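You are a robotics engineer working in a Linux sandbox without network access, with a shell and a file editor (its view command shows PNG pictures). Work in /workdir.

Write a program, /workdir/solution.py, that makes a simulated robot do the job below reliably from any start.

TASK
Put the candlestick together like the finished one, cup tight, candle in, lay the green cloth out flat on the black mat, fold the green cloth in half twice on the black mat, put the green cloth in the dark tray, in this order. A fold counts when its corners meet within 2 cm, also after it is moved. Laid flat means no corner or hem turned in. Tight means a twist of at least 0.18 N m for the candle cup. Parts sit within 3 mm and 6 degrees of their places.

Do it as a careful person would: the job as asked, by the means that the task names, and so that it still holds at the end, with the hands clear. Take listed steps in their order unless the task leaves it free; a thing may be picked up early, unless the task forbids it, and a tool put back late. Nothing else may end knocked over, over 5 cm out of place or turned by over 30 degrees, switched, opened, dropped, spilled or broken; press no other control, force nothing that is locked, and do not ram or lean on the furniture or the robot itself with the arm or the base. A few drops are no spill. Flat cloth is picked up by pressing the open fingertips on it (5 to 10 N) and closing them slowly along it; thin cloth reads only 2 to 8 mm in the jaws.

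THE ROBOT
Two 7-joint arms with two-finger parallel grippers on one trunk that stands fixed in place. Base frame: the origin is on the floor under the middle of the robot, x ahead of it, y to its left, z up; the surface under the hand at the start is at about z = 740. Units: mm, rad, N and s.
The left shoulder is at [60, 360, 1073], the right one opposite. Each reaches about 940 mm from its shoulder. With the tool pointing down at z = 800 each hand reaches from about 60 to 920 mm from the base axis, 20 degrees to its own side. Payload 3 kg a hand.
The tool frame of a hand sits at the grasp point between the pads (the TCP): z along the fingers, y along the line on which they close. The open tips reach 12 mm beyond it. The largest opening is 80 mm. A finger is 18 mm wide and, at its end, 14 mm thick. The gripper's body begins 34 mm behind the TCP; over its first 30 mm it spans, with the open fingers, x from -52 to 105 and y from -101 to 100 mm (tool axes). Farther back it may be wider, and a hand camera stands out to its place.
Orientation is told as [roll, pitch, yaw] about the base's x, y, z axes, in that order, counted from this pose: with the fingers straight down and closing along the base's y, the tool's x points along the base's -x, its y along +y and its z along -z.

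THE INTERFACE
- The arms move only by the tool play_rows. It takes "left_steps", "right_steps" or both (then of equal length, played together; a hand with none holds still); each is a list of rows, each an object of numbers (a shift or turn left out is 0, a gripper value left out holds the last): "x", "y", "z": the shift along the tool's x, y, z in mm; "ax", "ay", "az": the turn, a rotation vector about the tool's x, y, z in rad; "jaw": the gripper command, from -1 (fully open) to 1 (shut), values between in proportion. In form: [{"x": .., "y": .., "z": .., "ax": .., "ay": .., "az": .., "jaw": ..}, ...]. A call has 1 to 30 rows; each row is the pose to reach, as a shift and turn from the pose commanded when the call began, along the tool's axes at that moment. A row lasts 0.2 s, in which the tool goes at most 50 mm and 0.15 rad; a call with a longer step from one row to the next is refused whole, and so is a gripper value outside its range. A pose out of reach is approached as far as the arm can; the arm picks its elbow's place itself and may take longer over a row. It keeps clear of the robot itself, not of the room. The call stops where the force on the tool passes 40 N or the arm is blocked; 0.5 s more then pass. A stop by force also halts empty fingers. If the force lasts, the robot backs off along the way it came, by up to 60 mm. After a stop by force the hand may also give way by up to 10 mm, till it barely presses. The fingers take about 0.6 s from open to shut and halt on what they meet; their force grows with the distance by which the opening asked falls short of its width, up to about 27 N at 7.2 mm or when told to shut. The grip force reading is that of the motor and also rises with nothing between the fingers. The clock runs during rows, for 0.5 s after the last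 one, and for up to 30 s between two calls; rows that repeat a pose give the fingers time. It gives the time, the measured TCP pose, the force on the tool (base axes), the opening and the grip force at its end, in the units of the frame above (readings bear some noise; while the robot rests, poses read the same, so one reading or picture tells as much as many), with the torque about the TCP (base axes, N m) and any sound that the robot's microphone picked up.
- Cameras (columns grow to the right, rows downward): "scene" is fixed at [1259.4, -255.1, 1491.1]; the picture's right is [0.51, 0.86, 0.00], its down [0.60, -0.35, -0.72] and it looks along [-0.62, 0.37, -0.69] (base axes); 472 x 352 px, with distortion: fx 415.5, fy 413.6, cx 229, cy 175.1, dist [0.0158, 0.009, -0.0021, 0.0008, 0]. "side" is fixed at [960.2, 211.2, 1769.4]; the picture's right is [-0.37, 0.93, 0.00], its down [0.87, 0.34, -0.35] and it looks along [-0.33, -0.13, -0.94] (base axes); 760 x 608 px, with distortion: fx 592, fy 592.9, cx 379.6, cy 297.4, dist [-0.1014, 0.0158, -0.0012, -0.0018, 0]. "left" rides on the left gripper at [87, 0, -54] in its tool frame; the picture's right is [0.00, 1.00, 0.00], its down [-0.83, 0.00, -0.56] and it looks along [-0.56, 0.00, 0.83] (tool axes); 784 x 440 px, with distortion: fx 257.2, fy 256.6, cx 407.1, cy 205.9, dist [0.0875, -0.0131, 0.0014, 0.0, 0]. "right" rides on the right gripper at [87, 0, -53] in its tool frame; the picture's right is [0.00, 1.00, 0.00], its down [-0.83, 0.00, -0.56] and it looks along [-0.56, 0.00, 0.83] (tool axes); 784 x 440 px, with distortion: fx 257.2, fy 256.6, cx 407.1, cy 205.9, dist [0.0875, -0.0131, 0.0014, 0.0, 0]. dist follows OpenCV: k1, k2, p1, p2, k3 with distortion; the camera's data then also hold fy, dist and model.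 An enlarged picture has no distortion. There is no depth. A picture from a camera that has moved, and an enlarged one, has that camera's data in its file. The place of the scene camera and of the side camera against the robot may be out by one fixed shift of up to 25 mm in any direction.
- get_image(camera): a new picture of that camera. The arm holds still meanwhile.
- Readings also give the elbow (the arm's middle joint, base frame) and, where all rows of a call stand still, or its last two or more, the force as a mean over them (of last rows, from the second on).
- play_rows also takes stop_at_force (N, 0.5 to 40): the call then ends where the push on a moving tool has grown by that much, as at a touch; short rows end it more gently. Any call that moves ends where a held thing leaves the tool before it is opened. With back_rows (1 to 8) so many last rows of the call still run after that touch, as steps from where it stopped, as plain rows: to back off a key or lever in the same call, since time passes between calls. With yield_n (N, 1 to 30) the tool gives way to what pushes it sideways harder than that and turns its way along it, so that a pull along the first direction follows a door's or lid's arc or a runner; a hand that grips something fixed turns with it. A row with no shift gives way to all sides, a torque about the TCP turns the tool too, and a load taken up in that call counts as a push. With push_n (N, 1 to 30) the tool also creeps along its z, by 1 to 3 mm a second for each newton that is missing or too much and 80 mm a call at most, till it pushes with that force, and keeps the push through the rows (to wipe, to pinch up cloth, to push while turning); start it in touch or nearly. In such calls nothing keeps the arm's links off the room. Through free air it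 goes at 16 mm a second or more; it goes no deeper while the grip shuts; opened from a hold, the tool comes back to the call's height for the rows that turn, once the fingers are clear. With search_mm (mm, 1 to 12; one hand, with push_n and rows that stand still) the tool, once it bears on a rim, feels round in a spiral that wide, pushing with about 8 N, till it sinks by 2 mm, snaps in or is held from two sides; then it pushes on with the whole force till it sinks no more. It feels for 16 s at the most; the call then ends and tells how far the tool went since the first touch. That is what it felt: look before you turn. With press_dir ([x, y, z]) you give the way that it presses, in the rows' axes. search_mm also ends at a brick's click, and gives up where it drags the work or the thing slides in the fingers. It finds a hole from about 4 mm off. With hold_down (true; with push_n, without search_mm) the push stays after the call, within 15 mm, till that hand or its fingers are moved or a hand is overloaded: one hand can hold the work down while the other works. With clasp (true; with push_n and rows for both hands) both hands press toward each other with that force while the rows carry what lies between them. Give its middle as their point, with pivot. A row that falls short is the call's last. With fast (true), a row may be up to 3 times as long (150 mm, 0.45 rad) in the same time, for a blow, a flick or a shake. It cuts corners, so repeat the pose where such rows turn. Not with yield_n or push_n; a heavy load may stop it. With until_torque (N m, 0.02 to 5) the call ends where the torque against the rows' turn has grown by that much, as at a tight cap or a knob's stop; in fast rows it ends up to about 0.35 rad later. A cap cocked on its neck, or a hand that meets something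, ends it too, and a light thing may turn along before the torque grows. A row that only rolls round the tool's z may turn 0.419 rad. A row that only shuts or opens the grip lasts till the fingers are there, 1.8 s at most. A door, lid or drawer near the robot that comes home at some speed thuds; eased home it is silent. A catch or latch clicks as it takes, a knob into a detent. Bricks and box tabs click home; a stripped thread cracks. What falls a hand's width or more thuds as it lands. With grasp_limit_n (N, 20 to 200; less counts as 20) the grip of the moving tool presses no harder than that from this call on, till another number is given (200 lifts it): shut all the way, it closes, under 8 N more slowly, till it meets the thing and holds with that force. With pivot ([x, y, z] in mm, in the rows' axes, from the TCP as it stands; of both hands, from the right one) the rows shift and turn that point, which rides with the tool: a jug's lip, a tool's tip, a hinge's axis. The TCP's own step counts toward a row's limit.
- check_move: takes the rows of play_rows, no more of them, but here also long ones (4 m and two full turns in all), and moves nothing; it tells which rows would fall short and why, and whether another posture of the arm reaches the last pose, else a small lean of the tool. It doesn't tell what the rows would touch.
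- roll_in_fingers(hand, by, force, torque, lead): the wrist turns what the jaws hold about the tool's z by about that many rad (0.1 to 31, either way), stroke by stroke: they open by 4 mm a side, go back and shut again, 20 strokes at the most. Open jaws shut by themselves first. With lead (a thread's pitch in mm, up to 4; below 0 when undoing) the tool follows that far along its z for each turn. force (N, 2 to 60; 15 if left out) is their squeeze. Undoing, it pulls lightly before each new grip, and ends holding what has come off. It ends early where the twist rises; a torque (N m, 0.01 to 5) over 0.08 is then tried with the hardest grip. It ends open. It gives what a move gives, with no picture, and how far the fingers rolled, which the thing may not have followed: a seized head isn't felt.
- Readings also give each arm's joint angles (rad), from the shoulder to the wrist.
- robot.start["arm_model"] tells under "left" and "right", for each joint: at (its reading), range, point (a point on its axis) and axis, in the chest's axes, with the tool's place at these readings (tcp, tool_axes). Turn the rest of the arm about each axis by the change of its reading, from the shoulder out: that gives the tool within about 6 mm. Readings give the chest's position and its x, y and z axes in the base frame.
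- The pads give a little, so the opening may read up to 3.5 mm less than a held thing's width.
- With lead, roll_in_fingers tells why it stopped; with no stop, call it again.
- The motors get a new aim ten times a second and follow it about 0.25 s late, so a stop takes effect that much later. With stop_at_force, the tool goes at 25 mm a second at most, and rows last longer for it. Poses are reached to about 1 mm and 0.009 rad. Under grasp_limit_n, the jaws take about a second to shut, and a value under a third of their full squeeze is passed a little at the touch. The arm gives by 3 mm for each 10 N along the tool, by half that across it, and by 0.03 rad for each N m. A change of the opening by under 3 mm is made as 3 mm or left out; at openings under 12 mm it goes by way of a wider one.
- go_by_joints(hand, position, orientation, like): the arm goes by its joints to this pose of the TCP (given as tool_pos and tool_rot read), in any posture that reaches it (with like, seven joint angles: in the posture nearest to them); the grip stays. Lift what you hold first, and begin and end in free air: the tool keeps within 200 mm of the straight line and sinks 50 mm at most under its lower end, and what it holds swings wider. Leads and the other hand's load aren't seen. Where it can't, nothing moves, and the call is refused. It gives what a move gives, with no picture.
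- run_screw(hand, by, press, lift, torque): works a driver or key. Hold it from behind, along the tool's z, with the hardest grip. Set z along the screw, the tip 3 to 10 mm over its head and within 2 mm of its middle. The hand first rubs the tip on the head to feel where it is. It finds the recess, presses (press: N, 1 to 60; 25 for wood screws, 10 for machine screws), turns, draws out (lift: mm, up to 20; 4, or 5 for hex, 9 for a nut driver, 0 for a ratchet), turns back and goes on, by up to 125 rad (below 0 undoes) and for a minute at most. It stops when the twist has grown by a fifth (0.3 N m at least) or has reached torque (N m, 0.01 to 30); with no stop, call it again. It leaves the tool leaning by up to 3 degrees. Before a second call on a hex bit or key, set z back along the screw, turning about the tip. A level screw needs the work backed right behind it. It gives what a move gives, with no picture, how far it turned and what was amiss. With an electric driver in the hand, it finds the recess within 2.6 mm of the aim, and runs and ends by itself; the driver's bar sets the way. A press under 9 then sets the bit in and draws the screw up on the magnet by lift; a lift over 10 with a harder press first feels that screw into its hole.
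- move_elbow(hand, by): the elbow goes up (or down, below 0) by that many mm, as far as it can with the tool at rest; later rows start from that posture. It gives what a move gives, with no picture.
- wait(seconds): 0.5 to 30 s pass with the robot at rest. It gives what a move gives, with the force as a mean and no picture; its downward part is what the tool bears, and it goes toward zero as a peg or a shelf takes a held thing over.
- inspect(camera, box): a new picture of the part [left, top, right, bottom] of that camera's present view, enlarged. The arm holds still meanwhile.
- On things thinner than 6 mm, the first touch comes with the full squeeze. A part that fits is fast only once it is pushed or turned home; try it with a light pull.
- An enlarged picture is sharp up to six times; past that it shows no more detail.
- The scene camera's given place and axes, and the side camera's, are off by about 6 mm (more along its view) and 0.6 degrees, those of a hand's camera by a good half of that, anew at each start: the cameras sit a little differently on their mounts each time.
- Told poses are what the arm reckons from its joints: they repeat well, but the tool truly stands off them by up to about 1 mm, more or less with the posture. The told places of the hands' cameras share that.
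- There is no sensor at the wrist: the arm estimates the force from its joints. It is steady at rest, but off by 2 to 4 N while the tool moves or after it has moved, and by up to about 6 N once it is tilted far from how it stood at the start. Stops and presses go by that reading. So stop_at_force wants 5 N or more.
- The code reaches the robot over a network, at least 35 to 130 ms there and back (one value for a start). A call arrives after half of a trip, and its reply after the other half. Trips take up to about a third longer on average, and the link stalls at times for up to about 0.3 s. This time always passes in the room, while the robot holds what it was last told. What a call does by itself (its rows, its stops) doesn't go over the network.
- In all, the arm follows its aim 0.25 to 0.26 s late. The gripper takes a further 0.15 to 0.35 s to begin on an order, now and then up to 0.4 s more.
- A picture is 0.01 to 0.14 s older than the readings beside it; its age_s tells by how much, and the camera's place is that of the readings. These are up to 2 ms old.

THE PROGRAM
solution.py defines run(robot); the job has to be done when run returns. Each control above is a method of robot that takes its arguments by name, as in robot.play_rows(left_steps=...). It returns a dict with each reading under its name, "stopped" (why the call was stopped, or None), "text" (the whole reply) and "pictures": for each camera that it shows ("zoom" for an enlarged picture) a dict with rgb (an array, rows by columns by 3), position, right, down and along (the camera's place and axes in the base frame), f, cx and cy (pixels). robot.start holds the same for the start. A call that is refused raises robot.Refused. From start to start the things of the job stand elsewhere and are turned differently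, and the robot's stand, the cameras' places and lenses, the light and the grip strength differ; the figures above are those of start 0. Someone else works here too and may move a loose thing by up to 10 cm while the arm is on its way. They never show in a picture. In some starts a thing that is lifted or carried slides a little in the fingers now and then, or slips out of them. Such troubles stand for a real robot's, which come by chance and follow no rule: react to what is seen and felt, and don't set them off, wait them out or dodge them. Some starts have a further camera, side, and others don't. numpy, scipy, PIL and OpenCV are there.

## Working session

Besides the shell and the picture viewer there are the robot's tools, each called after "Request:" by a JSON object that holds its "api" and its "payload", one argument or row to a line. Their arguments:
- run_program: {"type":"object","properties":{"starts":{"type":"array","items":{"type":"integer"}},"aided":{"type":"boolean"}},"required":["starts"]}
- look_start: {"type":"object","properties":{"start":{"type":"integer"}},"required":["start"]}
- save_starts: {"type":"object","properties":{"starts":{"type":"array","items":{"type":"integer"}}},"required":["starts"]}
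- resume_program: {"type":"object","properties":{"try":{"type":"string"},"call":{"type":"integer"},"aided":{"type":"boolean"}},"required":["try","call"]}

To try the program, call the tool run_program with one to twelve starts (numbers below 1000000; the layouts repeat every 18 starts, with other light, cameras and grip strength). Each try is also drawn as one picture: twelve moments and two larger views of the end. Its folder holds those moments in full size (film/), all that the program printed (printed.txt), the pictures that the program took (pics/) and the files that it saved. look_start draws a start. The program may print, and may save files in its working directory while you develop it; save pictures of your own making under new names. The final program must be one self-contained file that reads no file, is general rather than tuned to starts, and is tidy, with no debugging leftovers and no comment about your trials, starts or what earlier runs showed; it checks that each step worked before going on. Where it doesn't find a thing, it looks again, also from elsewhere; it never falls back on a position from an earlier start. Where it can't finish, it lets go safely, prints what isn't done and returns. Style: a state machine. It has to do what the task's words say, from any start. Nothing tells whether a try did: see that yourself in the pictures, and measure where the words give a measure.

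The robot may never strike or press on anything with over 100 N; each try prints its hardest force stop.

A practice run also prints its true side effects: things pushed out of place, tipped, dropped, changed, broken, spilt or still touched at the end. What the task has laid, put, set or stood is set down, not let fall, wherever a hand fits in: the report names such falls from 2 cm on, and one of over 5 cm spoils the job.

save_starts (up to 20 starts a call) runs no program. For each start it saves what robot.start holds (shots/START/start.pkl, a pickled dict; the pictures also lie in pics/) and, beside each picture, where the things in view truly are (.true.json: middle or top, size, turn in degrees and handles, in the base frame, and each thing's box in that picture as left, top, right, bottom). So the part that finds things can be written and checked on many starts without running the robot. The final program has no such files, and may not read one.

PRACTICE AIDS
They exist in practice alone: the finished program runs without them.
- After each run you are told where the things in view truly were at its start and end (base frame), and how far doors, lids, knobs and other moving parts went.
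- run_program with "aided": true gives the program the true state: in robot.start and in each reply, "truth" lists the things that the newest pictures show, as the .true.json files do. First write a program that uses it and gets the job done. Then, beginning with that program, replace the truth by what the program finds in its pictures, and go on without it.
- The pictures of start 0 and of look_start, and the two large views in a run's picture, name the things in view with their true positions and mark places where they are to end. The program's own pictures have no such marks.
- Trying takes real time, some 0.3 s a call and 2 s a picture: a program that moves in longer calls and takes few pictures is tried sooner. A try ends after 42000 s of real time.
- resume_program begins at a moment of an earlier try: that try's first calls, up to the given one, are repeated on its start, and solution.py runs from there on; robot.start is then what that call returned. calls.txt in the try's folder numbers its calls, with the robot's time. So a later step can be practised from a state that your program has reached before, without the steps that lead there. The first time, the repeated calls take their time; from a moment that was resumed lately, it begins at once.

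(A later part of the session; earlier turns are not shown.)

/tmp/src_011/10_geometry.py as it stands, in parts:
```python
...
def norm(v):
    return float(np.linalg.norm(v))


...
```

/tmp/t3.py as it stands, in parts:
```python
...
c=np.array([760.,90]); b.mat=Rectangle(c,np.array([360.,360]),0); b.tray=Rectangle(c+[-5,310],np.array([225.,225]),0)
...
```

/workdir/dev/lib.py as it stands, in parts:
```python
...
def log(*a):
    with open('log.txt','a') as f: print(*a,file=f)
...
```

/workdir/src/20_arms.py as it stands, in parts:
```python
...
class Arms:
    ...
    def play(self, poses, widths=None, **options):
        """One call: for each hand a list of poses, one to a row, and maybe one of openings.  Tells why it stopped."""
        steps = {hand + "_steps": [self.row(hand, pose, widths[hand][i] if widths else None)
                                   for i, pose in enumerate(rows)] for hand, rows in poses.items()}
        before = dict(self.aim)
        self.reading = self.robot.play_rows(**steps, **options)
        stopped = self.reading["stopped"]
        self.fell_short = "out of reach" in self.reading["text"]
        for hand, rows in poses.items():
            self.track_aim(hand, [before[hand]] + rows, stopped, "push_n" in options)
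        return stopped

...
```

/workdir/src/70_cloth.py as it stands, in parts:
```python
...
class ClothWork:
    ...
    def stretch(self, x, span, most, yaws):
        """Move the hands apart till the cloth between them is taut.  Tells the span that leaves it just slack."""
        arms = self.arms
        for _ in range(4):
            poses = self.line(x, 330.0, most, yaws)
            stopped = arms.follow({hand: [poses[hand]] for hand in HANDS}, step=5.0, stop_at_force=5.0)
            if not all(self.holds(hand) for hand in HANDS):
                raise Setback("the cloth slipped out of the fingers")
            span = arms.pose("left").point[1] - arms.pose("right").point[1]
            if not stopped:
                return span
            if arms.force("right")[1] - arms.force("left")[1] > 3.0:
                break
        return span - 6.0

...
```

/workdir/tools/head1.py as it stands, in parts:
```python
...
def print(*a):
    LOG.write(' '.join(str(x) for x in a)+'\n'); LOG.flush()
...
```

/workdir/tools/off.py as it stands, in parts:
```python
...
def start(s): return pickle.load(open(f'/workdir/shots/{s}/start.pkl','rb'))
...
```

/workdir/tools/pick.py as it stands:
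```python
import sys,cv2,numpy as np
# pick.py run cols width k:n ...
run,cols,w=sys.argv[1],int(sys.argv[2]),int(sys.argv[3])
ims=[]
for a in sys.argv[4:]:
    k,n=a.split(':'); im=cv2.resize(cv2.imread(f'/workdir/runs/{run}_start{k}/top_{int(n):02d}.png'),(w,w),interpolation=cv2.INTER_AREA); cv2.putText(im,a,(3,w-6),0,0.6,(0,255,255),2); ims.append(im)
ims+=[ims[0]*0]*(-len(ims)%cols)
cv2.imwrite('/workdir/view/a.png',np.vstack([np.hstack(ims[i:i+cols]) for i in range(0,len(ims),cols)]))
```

View /workdir/view/b.png

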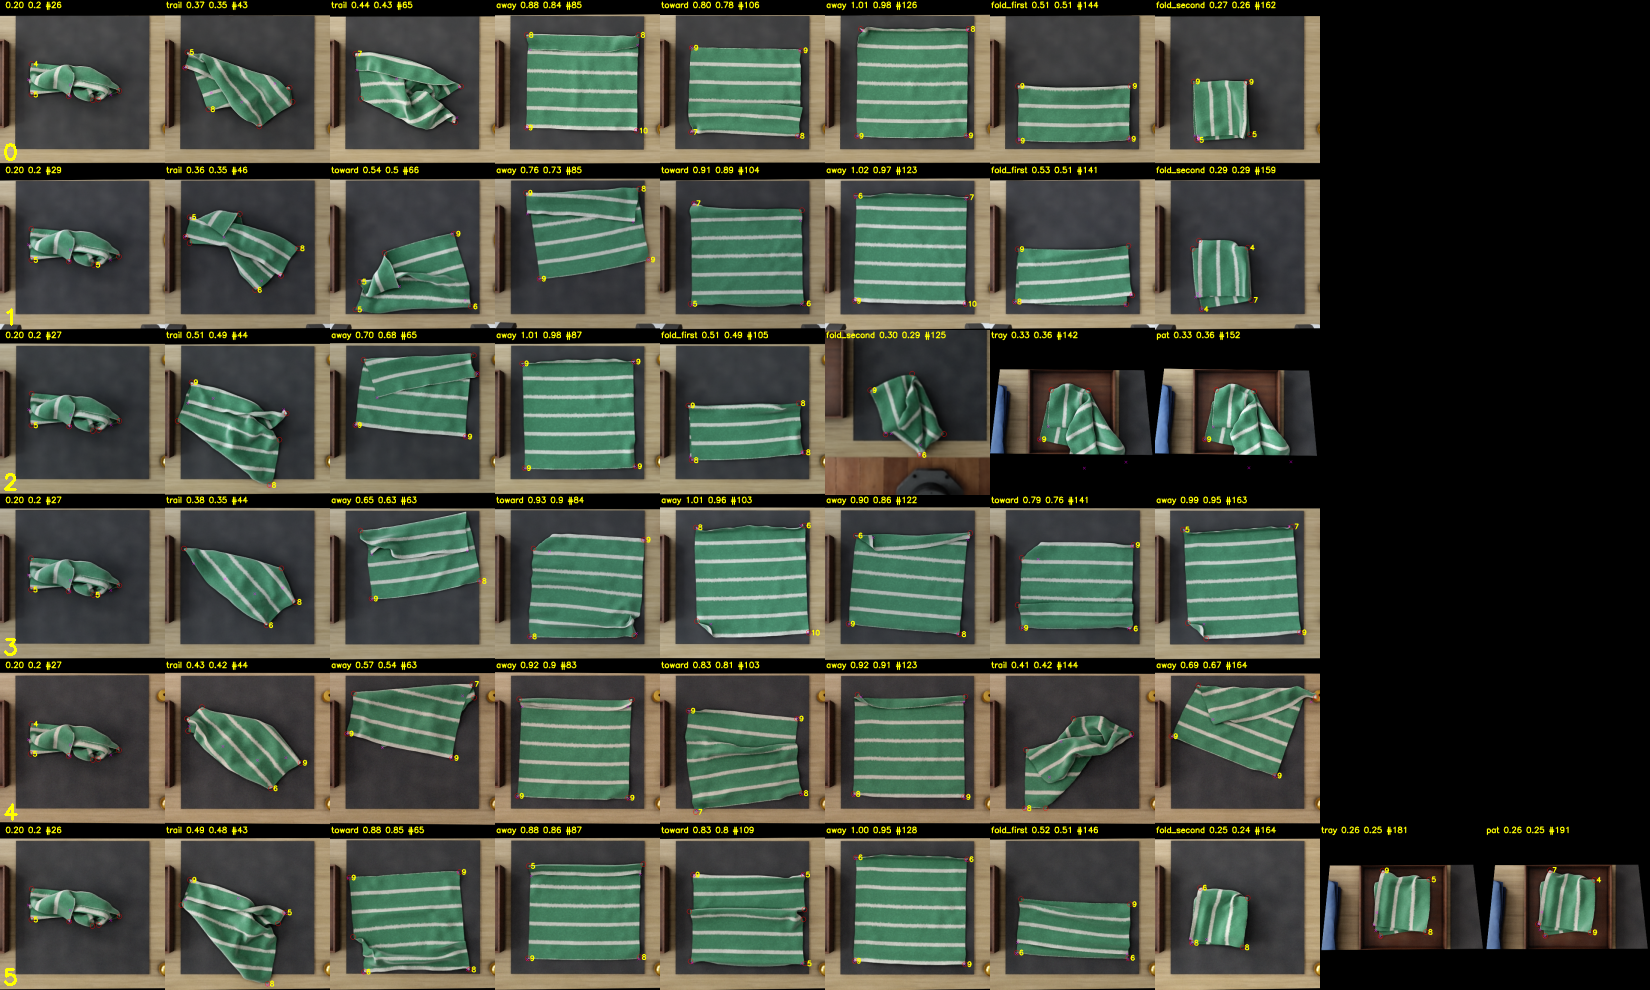

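View /workdir/view/a.png

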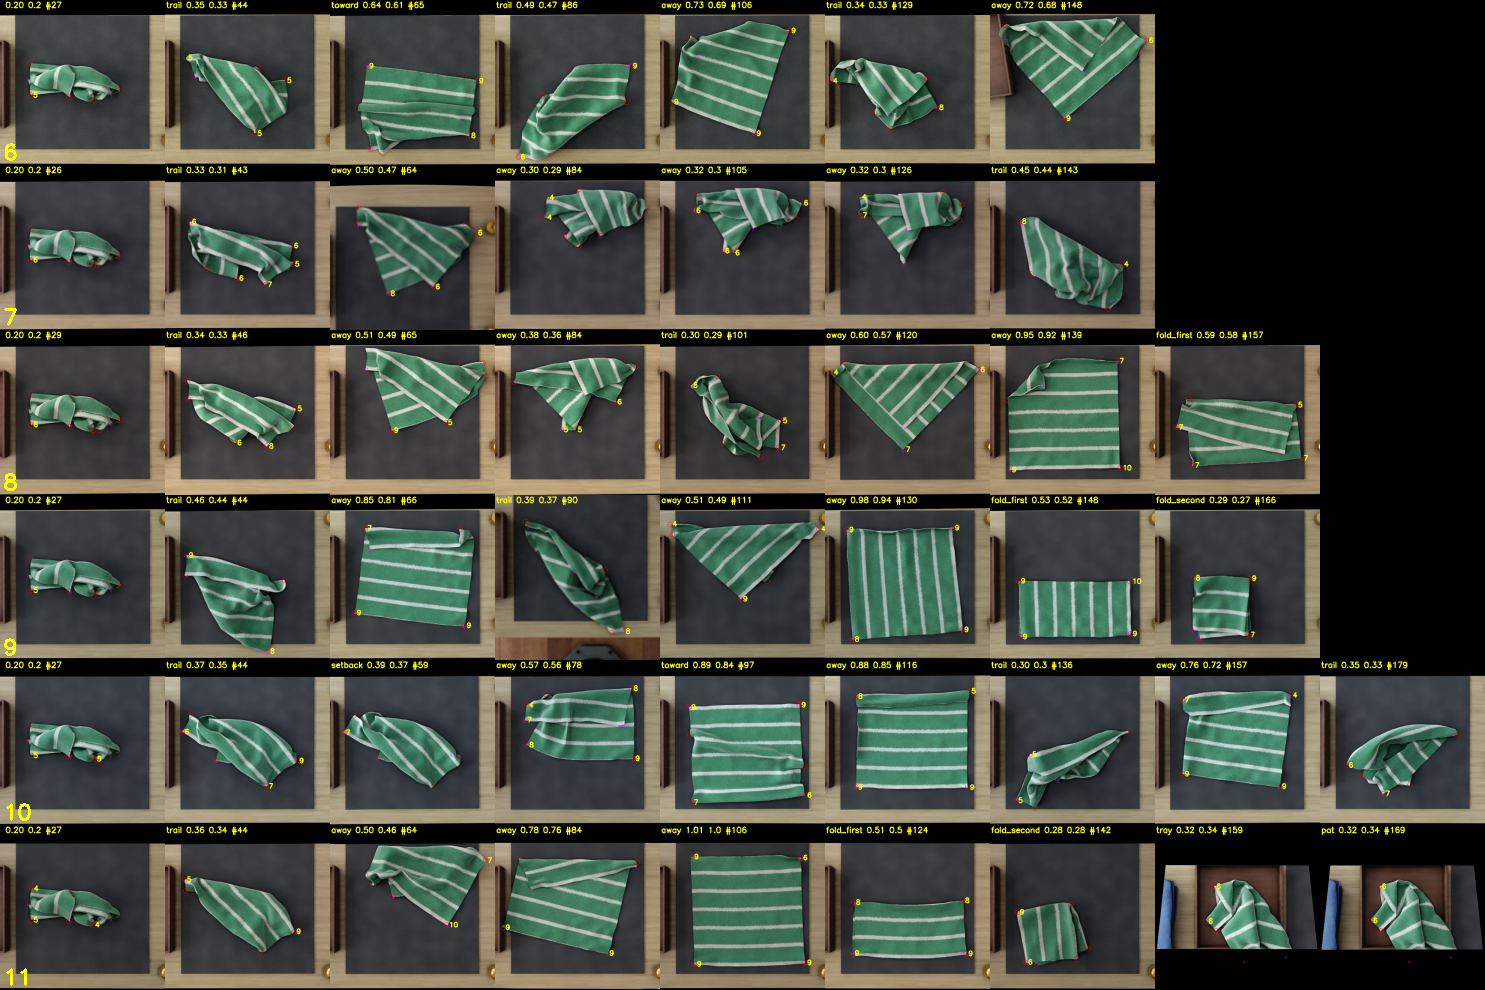

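```bash
cd /workdir && cat tools/grasps.py; python tools/grasps.py 012 0 1 2 3 4 5 6 7 8 9 10 11 | cut -c1-170
```

```text
import sys,numpy as np
from numpy import array
run=sys.argv[1]
for k in sys.argv[2:]:
    n=0; line=''
    for l in open(f'/workdir/runs/{run}_start{k}/log.txt'):
        if ' area ' in l and '[[' in l:
            n+=1; c=np.array(eval(l[l.index('[['):l.index(']]')+2])); o=float(l.split()[-1])
            if line: print(line,'=>',o)
            line=f'{k}:{n} {o:.2f}'
        elif l.startswith('pinched'):
            for h,(w,p,i,y) in eval(l[8:].replace('np.float64','')).items():
                d=np.linalg.norm(c[:,:2]-p,axis=1); line+=f' {h[0]} w{w} '+','.join(f'c{j}@{d[j]:.0f}' for j in np.argsort(d)[:2] if d[j]<70 or d[j]==d.min())
        elif l.startswith('span'): line+=' '+l.strip()
0:1 0.20 l w3.1 c3@32 => 0.35
0:2 0.35 l w10.9 c2@29 r w2.9 c1@57 => 0.43
0:3 0.43 l w10.9 c2@32 r w2.1 c1@14 span 250 -> 265 => 0.84
0:4 0.84 l w3.4 c3@20 r w2.9 c0@19 span 258 -> 279 => 0.78
0:5 0.78 l w3.4 c3@18 r w2.6 c0@22 span 251 -> 268 => 0.98
0:6 0.98 l w2.3 c3@139 r w2.3 c0@140 => 0.51
0:7 0.51 l w3.4 c3@161 => 0.26
1:1 0.20 l w3.1 c3@32 => 0.35
1:2 0.35 l w3.1 c3@41 r w8.4 c0@76 span 259 -> 280 => 0.5
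1:3 0.50 l w2.8 c3@12 r w3.4 c0@3 span 268 -> 277 => 0.73
1:4 0.73 l w2.8 c2@22 r w2.8 c1@19 span 259 -> 270 => 0.89
1:5 0.89 l w2.8 c2@22 r w2.8 c1@17 span 265 -> 276 => 0.97
1:6 0.97 l w3.1 c2@138 r w10.4 c1@138 => 0.51
1:7 0.51 l w2.8 c3@156 => 0.29
2:1 0.20 l w2.9 c3@33 => 0.49
2:2 0.49 l w10.2 c3@44 r w2.4 c1@20 span 263 -> 289 => 0.68
2:3 0.68 l w2.9 c3@22 r w3.0 c0@19 span 259 -> 292 => 0.98
2:4 0.98 l w12.0 c3@136 r w3.9 c0@139 => 0.49
2:5 0.49 l w8.8 c0@170 => 0.29
2:6 0.29 l w2.5 c1@129 => 0.36
2:7 0.36 => 0.36
3:1 0.20 l w3.1 c3@30 => 0.35
3:2 0.35 l w2.4 c3@30 r w2.4 c0@71 span 256 -> 270 => 0.63
3:3 0.63 l w1.7 c2@20 r w3.1 c1@20 span 255 -> 261 => 0.9
3:4 0.90 l w2.7 c2@22 r w8.8 c1@23 span 240 -> 260 => 0.96
3:5 0.96 l w3.1 c3@20 r w2.7 c0@18 span 258 -> 267 => 0.86
3:6 0.86 l w2.7 c2@21 r w2.7 c1@18 span 261 -> 268 => 0.76
3:7 0.76 l w2.7 c2@22 r w3.1 c1@18 span 257 -> 285 => 0.95
4:1 0.20 l w2.4 c3@30 => 0.42
4:2 0.42 l w10.0 c3@51 r w11.2 c1@23 span 262 -> 298 => 0.54
4:3 0.54 l w2.4 c3@23 r w2.8 c0@18 span 251 -> 293 => 0.9
4:4 0.90 l w2.4 c2@22 r w2.8 c1@22 span 258 -> 268 => 0.81
4:5 0.81 l w2.4 c2@16 r w2.4 c1@23 span 251 -> 264 => 0.91
4:6 0.91 l w3.2 c3@23 r w3.2 c0@22 => 0.42
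4:7 0.42 l w2.4 c3@78 r w8.8 c0@20 span 245 -> 307 => 0.67
5:1 0.20 l w2.9 c3@32 => 0.48
5:2 0.48 l w3.2 c3@42 r w2.9 c0@20 span 229 -> 266 => 0.85
5:3 0.85 l w2.9 c3@21 r w3.2 c0@21 span 244 -> 283 => 0.86
5:4 0.86 l w2.9 c2@23 r w2.5 c1@20 span 260 -> 276 => 0.8
5:5 0.80 l w2.5 c2@21 r w2.5 c1@14 span 268 -> 276 => 0.95
5:6 0.95 l w3.2 c2@137 r w2.9 c1@138 => 0.51
5:7 0.51 l w3.6 c3@155 => 0.24
5:8 0.24 l w9.0 c3@122 => 0.25
5:9 0.25 => 0.25
6:1 0.20 l w3.0 c3@32 => 0.33
6:2 0.33 l w3.0 c3@46 r w3.0 c0@81 span 230 -> 252 => 0.61
6:3 0.61 l w3.0 c2@22 r w1.9 c1@15 => 0.47
6:4 0.47 l w4.1 c2@73 r w1.5 c1@18 span 212 -> 268 => 0.69
6:5 0.69 l w2.6 c3@27 r w3.0 c0@22 => 0.33
6:6 0.33 l w6.3 c3@13 r w2.6 c1@24 span 249 -> 341 => 0.68
7:1 0.20 l w2.2 c3@31 => 0.31
7:2 0.31 l w10.0 c3@38 r w3.0 c1@47 span 244 -> 326 => 0.47
7:3 0.47 l w2.2 c2@21 r w3.0 c1@47 span 240 -> 303 => 0.29
7:4 0.29 l w3.0 c2@23 r w2.6 c1@42 span 231 -> 248 => 0.3
7:5 0.30 l w3.7 c2@26 r w3.0 c1@15 span 227 -> 231 => 0.3
7:6 0.30 l w7.8 c3@25,c0@63 => 0.44
8:1 0.20 l w2.8 c3@32 => 0.33
8:2 0.33 l w2.8 c3@31 r w4.0 c1@34 span 258 -> 326 => 0.49
8:3 0.49 l w1.8 c2@20 r w3.4 c1@12 span 253 -> 308 => 0.36
8:4 0.36 l w2.4 c1@21 => 0.29
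8:5 0.29 l w2.8 c1@13 r w2.8 c3@20,c2@52 span 244 -> 342 => 0.57
8:6 0.57 l w2.6 c1@51 r w2.8 c2@20,c0@37 span 187 -> 195 => 0.92
8:7 0.92 l w3.6 c0@98 r w2.6 c3@140 => 0.58
9:1 0.20 l w2.9 c3@32 => 0.44
9:2 0.44 l w11.0 c3@41 r w2.2 c0@12,c2@67 span 236 -> 250 => 0.81
9:3 0.81 l w2.9 c2@22 r w2.9 c1@21 => 0.37
9:4 0.37 l w3.6 c2@8 r w2.6 c0@21 span 342 -> 341 => 0.49
9:5 0.49 l w2.9 c2@78 r w2.9 c3@22 span 165 -> 155 => 0.94
9:6 0.94 l w2.4 c1@146 r w2.4 c3@130 => 0.52
9:7 0.52 l w3.4 c3@158 => 0.27
10:1 0.20 l w3.0 c3@31 => 0.35
10:2 0.35 => 0.37
10:3 0.37 l w3.4 c3@48 r w3.2 c0@66 span 238 -> 260 => 0.56
10:4 0.56 l w2.8 c2@24,c3@64 r w2.8 c1@22 span 243 -> 262 => 0.84
10:5 0.84 l w3.2 c2@15 r w2.9 c1@16 span 261 -> 270 => 0.85
10:6 0.85 l w3.1 c3@22 r w2.8 c0@20 => 0.3
10:7 0.30 l w3.7 c3@32 r w2.5 c0@9 span 229 -> 239 => 0.72
10:8 0.72 l w4.2 c2@20 r w2.8 c1@20 => 0.33
11:1 0.20 l w2.9 c3@31 => 0.34
11:2 0.34 l w3.6 c3@16 r w2.7 c1@43 span 269 -> 310 => 0.46
11:3 0.46 l w1.9 c3@25 r w2.9 c0@21 span 220 -> 289 => 0.76
11:4 0.76 l w2.3 c2@31 r w2.9 c1@22 span 235 -> 255 => 1.0
11:5 1.00 l w2.7 c3@146 r w2.9 c1@135 => 0.5
11:6 0.50 l w3.2 c1@166 => 0.28
11:7 0.28 l w9.1 c3@145 => 0.34
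11:8 0.34 => 0.34
```

```bash
cd /workdir && cat > tools/hems.py <<'EOF'
import sys,numpy as np,re,glob
from numpy import array
for run in sys.argv[1:]:
  for f in sorted(glob.glob(f'/workdir/runs/{run}_start*/log.txt'),key=lambda f:int(re.findall(r'start(\d+)',f)[0])):
    k=re.findall(r'start(\d+)',f)[0]; n=0; line=''
    for l in open(f):
        if ' area ' in l and '[[' in l:
            n+=1; c=np.array(eval(l[l.index('[['):l.index(']]')+2])); o=float(l.split()[-1])
            if line: print(line,l.split()[0],'=>',o)
            line=''; o0=o
        elif l.startswith('pinched'):
            g=eval(l[8:].replace('np.float64',''))
            if len(g)<2: continue
            js=[int(np.argmin(np.linalg.norm(c[:,:2]-g[h][1],axis=1))) for h in ('left','right')]
            ds=[np.linalg.norm(c[j,:2]-g[h][1]) for j,h in zip(js,('left','right'))]
            if max(ds)>34 or (js[0]-js[1])%2==0: continue
            ac=g['left'][1]-g['right'][1]; ac/=np.linalg.norm(ac); fw=np.array([ac[1],-ac[0]])
            line=f'{run} {k}:{n} {o0:.2f} x={g["left"][1][0]:.0f},{g["right"][1][0]:.0f}'
            for h in ('left','right'):
                i=g[h][2]; line+=f' {h[0]}:'+('ALONG' if abs(i@ac)>0.75 else 'in+x' if i@fw>0.75 else 'in-x' if i@fw<-0.75 else 'diag')+f' w{g[h][0]}'
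        elif l.startswith('span') and line: line+=' '+l.strip()[5:]
        elif l.startswith('SETBACK') and line: line+=' SLIP'
EOF
python tools/hems.py 011 012
for k in 0 4 6 9 10; do echo == $k; grep -B4 "^SETBACK the cloth" runs/012_start$k/log.txt | grep -v SETB | sed -E 's/\[-?[0-9.]+, -?[0-9.]+, -?[0-9.]+\] (F)/\1/g; s/ T\[[^]]*\]//g; s/rt=[0-9]+//; s/play_rows//; s/stop_at_force/s/' | cut -c1-190; done
```

```text
011 0:3 0.69 x=695,756 l:in+x w2.3 r:in+x w11.4 255 -> 267 spread => 0.99
011 0:4 0.99 x=618,630 l:in+x w2.3 r:in+x w3.1 fold_first => 0.48
011 1:3 0.48 x=883,698 l:ALONG w2.5 r:in+x w2.0 236 -> 258 spread => 0.91
011 1:4 0.91 x=617,615 l:in+x w2.0 r:in+x w2.0 249 -> 263 spread => 0.95
011 1:5 0.95 x=629,616 l:in+x w2.0 r:in+x w2.2 253 -> 270 spread => 0.94
011 1:6 0.94 x=617,617 l:in+x w2.5 r:in+x w2.2 fold_first => 0.49
011 3:5 0.65 x=698,787 l:in+x w2.4 r:ALONG w3.4 256 -> 261 spread => 0.97
011 3:6 0.97 x=623,628 l:in+x w3.1 r:in+x w3.1 fold_first => 0.51
011 4:3 0.74 x=698,642 l:in+x w4.8 r:in+x w2.8 243 -> 257 spread => 0.89
011 4:4 0.89 x=630,628 l:in+x w3.2 r:in+x w2.8 256 -> 266 spread => 0.79
011 4:5 0.79 x=696,632 l:in+x w2.4 r:in+x w2.8 249 -> 269 spread => 0.77
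011 4:6 0.77 x=859,853 l:ALONG w2.0 r:ALONG w2.0 268 -> 268 spread => 0.77
011 4:7 0.77 x=864,861 l:ALONG w2.0 r:ALONG w2.4 258 -> 260 spread => 0.75
011 4:8 0.75 x=663,668 l:in+x w12.8 r:in+x w3.6 267 -> 276 spread => 0.71
011 5:3 0.64 x=727,755 l:in+x w2.5 r:in+x w2.5 247 -> 263 spread => 0.91
011 5:4 0.91 x=632,624 l:in+x w2.5 r:in+x w2.5 258 -> 275 spread => 0.95
011 5:5 0.95 x=632,631 l:in+x w2.5 r:in+x w2.5 fold_first => 0.49
011 6:3 0.37 x=703,615 l:diag w3.7 r:in+x w3.0 149 -> 178 spread => 0.29
011 6:9 0.35 x=801,654 l:in+x w2.6 r:in+x w3.0 219 -> 264 spread => 0.54
011 6:10 0.54 x=675,810 l:in+x w3.0 r:in+x w3.0 234 -> 268 spread => 0.94
011 6:11 0.94 x=615,632 l:in+x w3.3 r:in+x w2.6 fold_first => 0.51
011 7:4 0.30 x=843,693 l:ALONG w2.6 r:in+x w3.7 220 -> 237 spread => 0.44
011 7:6 0.54 x=885,697 l:ALONG w3.0 r:in+x w1.9 241 -> 245 spread => 0.81
011 7:7 0.81 x=671,621 l:in+x w2.2 r:in+x w2.6 257 -> 265 spread => 0.94
011 7:8 0.94 x=620,626 l:in+x w3.0 r:in+x w3.0 fold_first => 0.46
011 8:3 0.87 x=596,624 l:in+x w3.2 r:in+x w2.2 246 -> 262 spread => 0.84
011 8:4 0.84 x=657,666 l:in+x w2.2 r:in+x w6.8 259 -> 274 spread => 0.89
011 8:5 0.89 x=629,644 l:in+x w2.4 r:in+x w2.2 244 -> 255 spread => 0.81
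011 8:6 0.81 x=644,657 l:in+x w2.2 r:in+x w2.8 257 -> 266 spread => 0.83
011 8:7 0.83 x=644,655 l:in+x w2.4 r:in+x w2.0 259 -> 272 spread => 0.9
011 8:8 0.90 x=630,634 l:in+x w2.4 r:in+x w2.6 255 -> 264 spread => 0.87
011 8:9 0.87 x=645,637 l:in+x w2.4 r:in+x w2.8 256 -> 265 spread => 0.88
011 8:10 0.88 x=624,654 l:in+x w2.0 r:in+x w2.8 259 -> 274 spread => 0.9
011 8:11 0.90 x=610,642 l:in+x w9.6 r:in+x w2.8 237 -> 256 spread => 0.89
011 9:5 0.32 x=833,685 l:in+x w4.3 r:ALONG w1.7 204 -> 234 spread => 0.54
011 10:6 0.98 x=591,627 l:ALONG w2.8 r:in+x w2.5 SLIP setback => 0.64
011 10:7 0.64 x=620,589 l:in+x w2.8 r:in+x w2.9 fold_first => 0.45
011 11:7 0.71 x=631,723 l:in+x w11.0 r:in-x w3.0 236 -> 266 spread => 0.64
011 11:9 0.35 x=807,638 l:ALONG w2.7 r:in+x w3.0 196 -> 195 spread => 0.49
011 11:11 0.71 x=672,705 l:in+x w3.0 r:in+x w3.0 250 -> 267 spread => 0.74
012 0:3 0.43 x=822,748 l:in-x w10.9 r:diag w2.1 250 -> 265 away => 0.84
012 0:4 0.84 x=654,647 l:in+x w3.4 r:in+x w2.9 258 -> 279 toward => 0.78
012 0:5 0.78 x=642,633 l:in+x w3.4 r:in+x w2.6 251 -> 268 away => 0.98
012 1:3 0.50 x=605,616 l:in+x w2.8 r:in+x w3.4 268 -> 277 away => 0.73
012 1:4 0.73 x=692,738 l:in+x w2.8 r:in+x w2.8 259 -> 270 toward => 0.89
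012 1:5 0.89 x=624,624 l:in+x w2.8 r:in+x w2.8 265 -> 276 away => 0.97
012 2:3 0.68 x=739,711 l:in+x w2.9 r:in+x w3.0 259 -> 292 away => 0.98
012 3:3 0.63 x=718,762 l:in+x w1.7 r:ALONG w3.1 255 -> 261 toward => 0.9
012 3:4 0.90 x=618,618 l:in+x w2.7 r:in+x w8.8 240 -> 260 away => 0.96
012 3:5 0.96 x=642,626 l:in+x w3.1 r:in+x w2.7 258 -> 267 away => 0.86
012 3:6 0.86 x=652,626 l:in+x w2.7 r:in+x w2.7 261 -> 268 toward => 0.76
012 3:7 0.76 x=644,642 l:in+x w2.7 r:in+x w3.1 257 -> 285 away => 0.95
012 4:3 0.54 x=795,734 l:in+x w2.4 r:in+x w2.8 251 -> 293 away => 0.9
012 4:4 0.90 x=631,627 l:in+x w2.4 r:in+x w2.8 258 -> 268 toward => 0.81
012 4:5 0.81 x=592,637 l:in+x w2.4 r:in+x w2.4 251 -> 264 away => 0.91
012 4:6 0.91 x=636,629 l:in+x w3.2 r:in+x w3.2 SLIP trail => 0.42
012 5:3 0.85 x=601,613 l:in+x w2.9 r:in+x w3.2 244 -> 283 away => 0.86
012 5:4 0.86 x=638,639 l:in+x w2.9 r:in+x w2.5 260 -> 276 toward => 0.8
012 5:5 0.80 x=631,623 l:in+x w2.5 r:in+x w2.5 268 -> 276 away => 0.95
012 6:3 0.61 x=787,754 l:in-x w3.0 r:in-x w1.9 SLIP trail => 0.47
012 6:5 0.69 x=710,644 l:in+x w2.6 r:in+x w3.0 SLIP trail => 0.33
012 7:5 0.30 x=868,850 l:ALONG w3.7 r:ALONG w3.0 227 -> 231 away => 0.3
012 8:3 0.49 x=729,861 l:in+x w1.8 r:ALONG w3.4 253 -> 308 away => 0.36
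012 9:3 0.81 x=679,647 l:in+x w2.9 r:in+x w2.9 SLIP trail => 0.37
012 10:4 0.56 x=762,734 l:in+x w2.8 r:in+x w2.8 243 -> 262 toward => 0.84
012 10:5 0.84 x=616,633 l:in+x w3.2 r:in+x w2.9 261 -> 270 away => 0.85
012 10:6 0.85 x=658,657 l:in+x w3.1 r:in+x w2.8 SLIP trail => 0.3
012 10:7 0.30 x=716,784 l:in-x w3.7 r:ALONG w2.5 229 -> 239 away => 0.72
012 10:8 0.72 x=690,659 l:in+x w4.2 r:in+x w2.8 SLIP trail => 0.33
012 11:3 0.46 x=847,733 l:ALONG w1.9 r:in+x w2.9 220 -> 289 away => 0.76
012 11:4 0.76 x=712,654 l:in+x w2.3 r:in+x w2.9 235 -> 255 away => 1.0
== 0
> stretch 659.85612554567 191.52766906088013 342.0
  #53  {'s': 5.0} t=108.7  |l n18 [659.7, 222.2, 1070.2] F[-0.2, -0.7, -0.2] w10.9 g27.2 |r n18 [660.2, -52.9, 1070.1] F[0.6, 1.7, 1.9] w2.9 g4.8 >> stopped in row 12 (left hand): the force 
  #54  {'s': 5.0} t=110.0  |l n8 [659.6, 229.8, 1070.2] F[1.3, 1.1, -1.4] w10.9 g26.5 |r n8 [660.1, -57.5, 1070.8] F[0.7, 0.7, 1.8] w1.3 g0.1 >> stopped in row 4 (right hand): the force on t
  #55  {'s': 5.0} t=112.0  |l n7 [660.0, 261.4, 1072.5] F[-0.1, 0.2, -0.9] w10.9 g26.7 |r n7 [659.5, -80.3, 1071.9] F[1.5, 1.5, 1.2] w0.0 g20.8
== 4
> stretch 659.8985283015883 257.04649636845994 342.0
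  #133  {'s': 5.0} t=263.0  |l n12 [661.2, 217.0, 1070.3] F[-1.5, -0.9, -1.2] w2.8 g3.4 |r n12 [659.7, -56.6, 1070.6] F[0.4, -1.6, -0.7] w3.2 g9.2 >> stopped in row 5 (right hand): the force
  #134  {'s': 5.0} t=264.3  |l n9 [660.7, 240.6, 1071.4] F[0.3, 0.1, -0.9] w1.6 g0.0 |r n9 [659.8, -70.3, 1070.3] F[-0.5, -1.1, -1.3] w3.2 g9.1 >> stopped in row 5 (left hand): the held thin
  #135  {'s': 5.0} t=265.9  |l n5 [660.0, 261.3, 1072.1] F[-1.0, 1.5, -1.2] w0.0 g23.9 |r n5 [660.3, -80.5, 1071.9] F[-0.9, -1.6, -0.7] w3.2 g9.5
== 6
> stretch 659.9951783208189 258.3413280230363 342.0
  #75  {'s': 5.0} t=151.9  |l n11 [660.2, 220.1, 1069.0] F[-0.9, -0.9, 0.3] w3.0 g3.1 |r n11 [658.6, -58.7, 1070.1] F[0.6, 0.7, 0.2] w1.9 g21.6 >> stopped in row 5 (left hand): the force on 
  #76  {'s': 5.0} t=153.2  |l n9 [659.6, 223.8, 1070.3] F[-1.3, -1.4, 0.1] w3.0 g3.0 |r n9 [659.5, -59.8, 1070.3] F[0.8, 1.5, 1.0] w1.9 g21.5 >> stopped in row 3 (left hand): the force on th
  #77  {'s': 5.0} t=154.8  |l n8 [659.9, 249.1, 1070.4] F[-1.2, -1.3, 0.3] w0.0 g17.1 |r n8 [659.6, -73.2, 1071.3] F[-1.0, 0.8, -0.1] w1.9 g21.9 >> stopped in row 6 (left hand): the held thi
--
  #116  {'s': 5.0} t=241.9  |l n19 [661.2, 176.6, 1070.5] F[-1.3, -0.1, 1.5] w2.6 g22.2 |r n19 [660.8, -19.5, 1069.7] F[-0.3, 0.6, -0.3] w3.0 g4.1 >> stopped in row 4 (left hand): the force 
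  #117  {'s': 5.0} t=243.2  |l n18 [660.3, 180.2, 1070.3] F[-1.3, 0.0, -0.1] w2.6 g22.3 |r n18 [660.3, -21.8, 1069.4] F[-0.4, 1.6, 0.9] w3.0 g3.8 >> stopped in row 3 (left hand): the force o
  #118  {'s': 5.0} t=244.4  |l n17 [660.7, 183.3, 1070.2] F[-0.5, -0.8, 0.5] w2.6 g22.2 |r n17 [659.9, -23.7, 1068.9] F[-0.4, 2.1, 0.3] w3.0 g3.4 >> stopped in row 3 (left hand): the force o
  #119  {'s': 5.0} t=245.8  |l n16 [660.7, 203.5, 1070.9] F[-0.1, -1.1, 0.9] w2.6 g21.9 |r n16 [660.9, -39.2, 1069.9] F[0.2, 1.2, 0.5] w0.0 g17.4 >> stopped in row 5 (right hand): the held t
== 9
> stretch 661.0609198346882 258.03214278564474 342.0
  #76  {'s': 5.0} t=161.2  |l n11 [663.0, 220.5, 1070.0] F[0.6, 0.6, 0.6] w2.9 g5.9 |r n11 [661.7, -57.1, 1070.9] F[0.6, -0.4, 0.3] w2.9 g3.0 >> stopped in row 5 (left hand): the force on th
  #77  {'s': 5.0} t=162.5  |l n9 [662.5, 225.8, 1071.1] F[0.2, 0.6, 1.1] w2.9 g5.7 |r n9 [661.3, -58.6, 1071.5] F[1.3, 0.1, 0.1] w2.9 g2.6 >> stopped in row 3 (right hand): the force on the 
  #78  {'s': 5.0} t=164.1  |l n8 [661.7, 248.6, 1071.6] F[-0.6, -0.6, -0.1] w2.9 g5.7 |r n8 [660.8, -72.4, 1071.3] F[1.2, -0.8, 0.1] w0.0 g18.2 >> stopped in row 6 (right hand): the held thi
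== 10
  #125  {} t=262.6  |l n9 [662.0, 209.3, 1071.0] F[1.8, 0.9, 0.7] w3.1 g3.1 |r n9 [660.6, -52.0, 1070.6] F[0.0, 0.0, -1.0] w2.8 g5.6
> stretch 661.7474890692079 261.342849353778 342.0
  #126  {'s': 5.0} t=264.0  |l n11 [662.0, 218.5, 1071.2] F[-2.0, -1.3, 1.2] w2.8 g2.4 |r n11 [660.8, -57.0, 1070.9] F[0.2, 1.5, -0.6] w2.8 g6.5 >> stopped in row 4 (right hand): the force o
  #127  {'s': 5.0} t=266.3  |l n9 [661.4, 262.2, 1072.2] F[-0.8, 1.0, 0.7] w0.0 g18.3 |r n9 [661.6, -80.0, 1072.0] F[-1.7, 2.9, 0.0] w2.8 g5.9
--
  #167  {'s': 5.0} t=356.8  |l n15 [662.1, 204.5, 1069.7] F[-1.2, -0.6, 1.5] w4.2 g3.4 |r n15 [662.1, -42.2, 1069.7] F[-0.6, 2.1, 0.1] w2.8 g6.8 >> stopped in row 5 (left hand): the force on
  #168  {'s': 5.0} t=358.0  |l n12 [662.0, 209.5, 1070.3] F[1.4, -1.5, 0.6] w3.8 g3.5 |r n12 [661.6, -45.4, 1069.4] F[0.3, 0.5, 0.9] w2.8 g7.1 >> stopped in row 3 (right hand): the force on 
  #169  {'s': 5.0} t=359.2  |l n11 [662.1, 213.2, 1070.4] F[0.9, 0.4, 0.5] w2.5 g0.0 |r n11 [661.9, -47.3, 1069.9] F[0.2, -0.5, -0.7] w2.8 g6.3 >> stopped in row 3 (right hand): the force on
  #170  {'s': 5.0} t=362.0  |l n10 [662.2, 262.2, 1071.8] F[-1.7, -0.3, 0.5] w0.0 g18.0 |r n10 [662.0, -79.7, 1072.2] F[0.5, 1.8, -0.1] w2.8 g6.7
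```

```bash
cd /workdir && sed -n '/def stow/,/^def /p' runs/011_start0/solution.py | head -40; for k in 0 1 3 5 6 7 10; do echo "== $k"; grep -E "^(fold_first|fold_second|stow|tray|SETBACK|pinched)" runs/011_start$k/log.txt | tail -5 | sed 's/\.0//g; s/array//g; s/np.float64//g' | cut -c1-160; done; ls runs/012_start11/film runs/012_start11/pics | head -60
```

```text
    def stow(self, shape):
        """The left hand takes the packet by its last fold and lays it in the tray."""
        bench = self.bench
        packet = Rectangle.around(shape.outline)
        grip = self.edge_grip(shape, -packet.axes[1], self.OPENING + 12.0)
        self.pinch({"left": grip})
        yaw = grip.pose.yaw + bench.tray.yaw - packet.yaw
        floor = bench.table_z + 5.0
        length = packet.size[1]
        lifted = at(grip.pose.point[:2] + 0.55 * length * grip.inward, bench.mat_z + length)
        self.carry({"left": [self.reaching("left", lifted, grip.pose.yaw),
                             self.reaching("left", at(lifted, bench.mat_z + length + 50.0), yaw)]}, 20.0)
        stops = ((-length / 2 + 5.0, length + 50.0), (-length / 2 + 5.0, length + 5.0), (-length / 2 + 40.0, length - 45.0),
                 (length / 2 - 40.0, 45.0), (length / 2 - 25.0, 30.0))
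        for part, step in ((stops[:1], 30.0), (stops[1:], 15.0)):
            self.carry({"left": [self.reaching("left", at(bench.tray.place([0.0, y]), floor + height), yaw)
                                 for y, height in part]}, step)
        self.release(["left"], z=floor, hover=8.0)


import time as _time, sys as _sys, traceback as _tb
STARTS=[[546.9, 179.5, 1081.0], [503.3, 237.9, 984.0], [531.1, 264.3, 994.3], [599.8, 357.1, 1027.2], [628.7, 208.8, 1005.8], [649.5, 241.4, 1083.2], [544.0, 266.3, 1034.1], [646.2, 227.4, 1089.8], [591.4, 168.0, 984.3], [476.9, 203.0, 1015.7], [470.5, 206.8, 1028.1], [578.8, 224.2, 1091.5], [488.5, 215.4, 990.8], [652.1, 199.1, 1008.7], [555.9, 170.2, 1036.3], [479.8, 198.8, 1085.2], [625.7, 274.0, 1054.8], [611.1, 245.1, 990.0]]
def which(robot): return int(np.argmin(np.linalg.norm(np.array(STARTS)-robot.start['left_tool_pos'],axis=1)))
== 0
fold_first area 0.5 truth [[810, -39, 751], [792, -50, 753], [770, 240, 751], [756, 221, 756]] 0.48
pinched {'left': (4.9, ([695.2, 220.8]), ([ 0.1, -1. ]), 0.1)}
fold_second area 0.26 truth [[814, -45, 743], [797, -55, 744], [790, -41, 765], [796, -42, 748]] 0.25
pinched {'left': (3.4, ([711.2,  57.7]), ([ 0.2, -1. ]), 0.2)}
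tray area 0.25 truth [[820, 334, 746], [802, 332, 746], [807, 337, 763], [793, 334, 749]] 0.25
== 1
fold_first area 0.52 truth [[628, -52, 763], [674, -10, 743], [619, 230, 744], [640, 221, 745]] 0.49
pinched {'left': (3.9, ([692. , 217.8]), ([-0., -1.]), -0)}
fold_second area 0.27 truth [[617, -52, 745], [673, -3, 743], [622, -53, 747], [637, -66, 756]] 0.25
pinched {'left': (5.3, ([694. ,  53.8]), ([-0., -1.]), -0)}
tray area 0.26 truth [[673, 362, 747], [742, 403, 746], [681, 343, 754], [695, 341, 758]] 0.25
== 3
fold_first area 0.52 truth [[641, 306, 745], [615, 306, 754], [624, 23, 743], [645, 40, 746]] 0.51
pinched {'left': (6.5, ([681.3, 304.1]), ([ 0.1, -1. ]), 0.1)}
fold_second area 0.26 truth [[643, 25, 771], [634, 26, 762], [620, 18, 743], [643, 33, 744]] 0.26
pinched {'left': (3.4, ([690.9, 141.5]), ([-0., -1.]), -0)}
tray area 0.25 truth [[719, 427, 763], [705, 444, 748], [702, 444, 746], [731, 450, 747]] 0.24
== 5
fold_first area 0.5 truth [[605, -64, 748], [632, -59, 745], [614, 226, 753], [606, 199, 747]] 0.49
pinched {'left': (4, ([664.8, 217.5]), ([ 0., -1.]), 0)}
fold_second area 0.3 truth [[611, -54, 748], [626, -53, 744], [619, -79, 748], [606, -53, 743]] 0.28
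pinched {'left': (5.8, ([674.3,  59.2]), ([ 0., -1.]), 0)}
tray area 0.28 truth [[677, 373, 750], [701, 360, 746], [699, 340, 751], [688, 367, 746]] 0.28
== 6
pinched {'left': (2.6, ([761.2,  83.5]), ([0.7, 0.7]), -0.8)}
pinched {'left': (2.6, ([801.1, 236.5]), ([ 0.5, -0.8]), -2.6), 'right': (3, ([654.5,  63.4]), ([ 0.7, -0.7]), 0.8)}
pinched {'left': (3, ([675.3, 125.2]), ([0.9, 0.5]), -1), 'right': (3, ([809.7, -76.5]), ([0.8, 0.6]), 2.2)}
pinched {'left': (3.3, ([615.4, 216.2]), ([1. , 0.1]), -1.5), 'right': (2.6, ([631.6, -49.3]), ([1., 0.]), 1.6)}
fold_first area 0.52 truth [[781, 229, 758], [772, 226, 743], [758, -60, 743], [731, -50, 760]] 0.51
== 7
fold_first area 0.47 truth [[612, -68, 743], [569, 207, 750], [573, 223, 755], [608, -68, 747]] 0.46
pinched {'left': (5.9, ([616.4, 219.5]), ([ 0.1, -1. ]), 0.1)}
fold_second area 0.27 truth [[613, -57, 743], [643, -21, 754], [592, -81, 773], [610, -57, 745]] 0.25
pinched {'left': (3.3, ([635.6,  60.3]), ([ 0.1, -1. ]), 0.1)}
tray area 0.24 truth [[741, 354, 746], [725, 350, 758], [704, 312, 754], [728, 345, 747]] 0.24
== 10
fold_first area 0.46 truth [[797, 187, 755], [687, 220, 743], [683, -72, 757], [695, -66, 743]] 0.45
pinched {'left': (2, ([702.1, 208.9]), ([-0., -1.]), -0)}
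fold_second area 0.28 truth [[784, 105, 743], [708, 45, 761], [684, -51, 747], [691, -47, 743]] 0.27
pinched {'left': (3.8, ([697.7,  73.2]), ([-0., -1.]), -0)}
tray area 0.29 truth [[845, 485, 748], [767, 470, 760], [735, 367, 746], [852, 339, 763]] 0.28
runs/012_start11/film:
00_0s.png
01_21s.png
02_48s.png
03_67s.png
04_83s.png
05_111s.png
06_149s.png
07_177s.png
08_208s.png
09_247s.png
10_309s.png
11_354s.png

runs/012_start11/pics:
000_left.json
000_left.png
000_right.json
000_right.png
000_scene.json
000_scene.png
000_side.json
000_side.png
006_left.json
006_left.png
008_left.json
008_left.png
012_right.json
012_right.png
014_right.json
014_right.png
017_right.json
017_right.png
020_right.json
020_right.png
033_zoom.json
033_zoom.png
057_zoom.json
057_zoom.png
082_zoom.json
082_zoom.png
107_zoom.json
107_zoom.png
133_zoom.json
133_zoom.png
154_zoom.json
154_zoom.png
174_zoom.json
174_zoom.png
193_zoom.json
193_zoom.png
204_zoom.json
204_zoom.png
```

```bash
cd /workdir && python tools/pick.py 012 4 400 0:8 9:8 11:7 5:8 1:8 2:6 11:8 5:9
```

```text
(no output)
```

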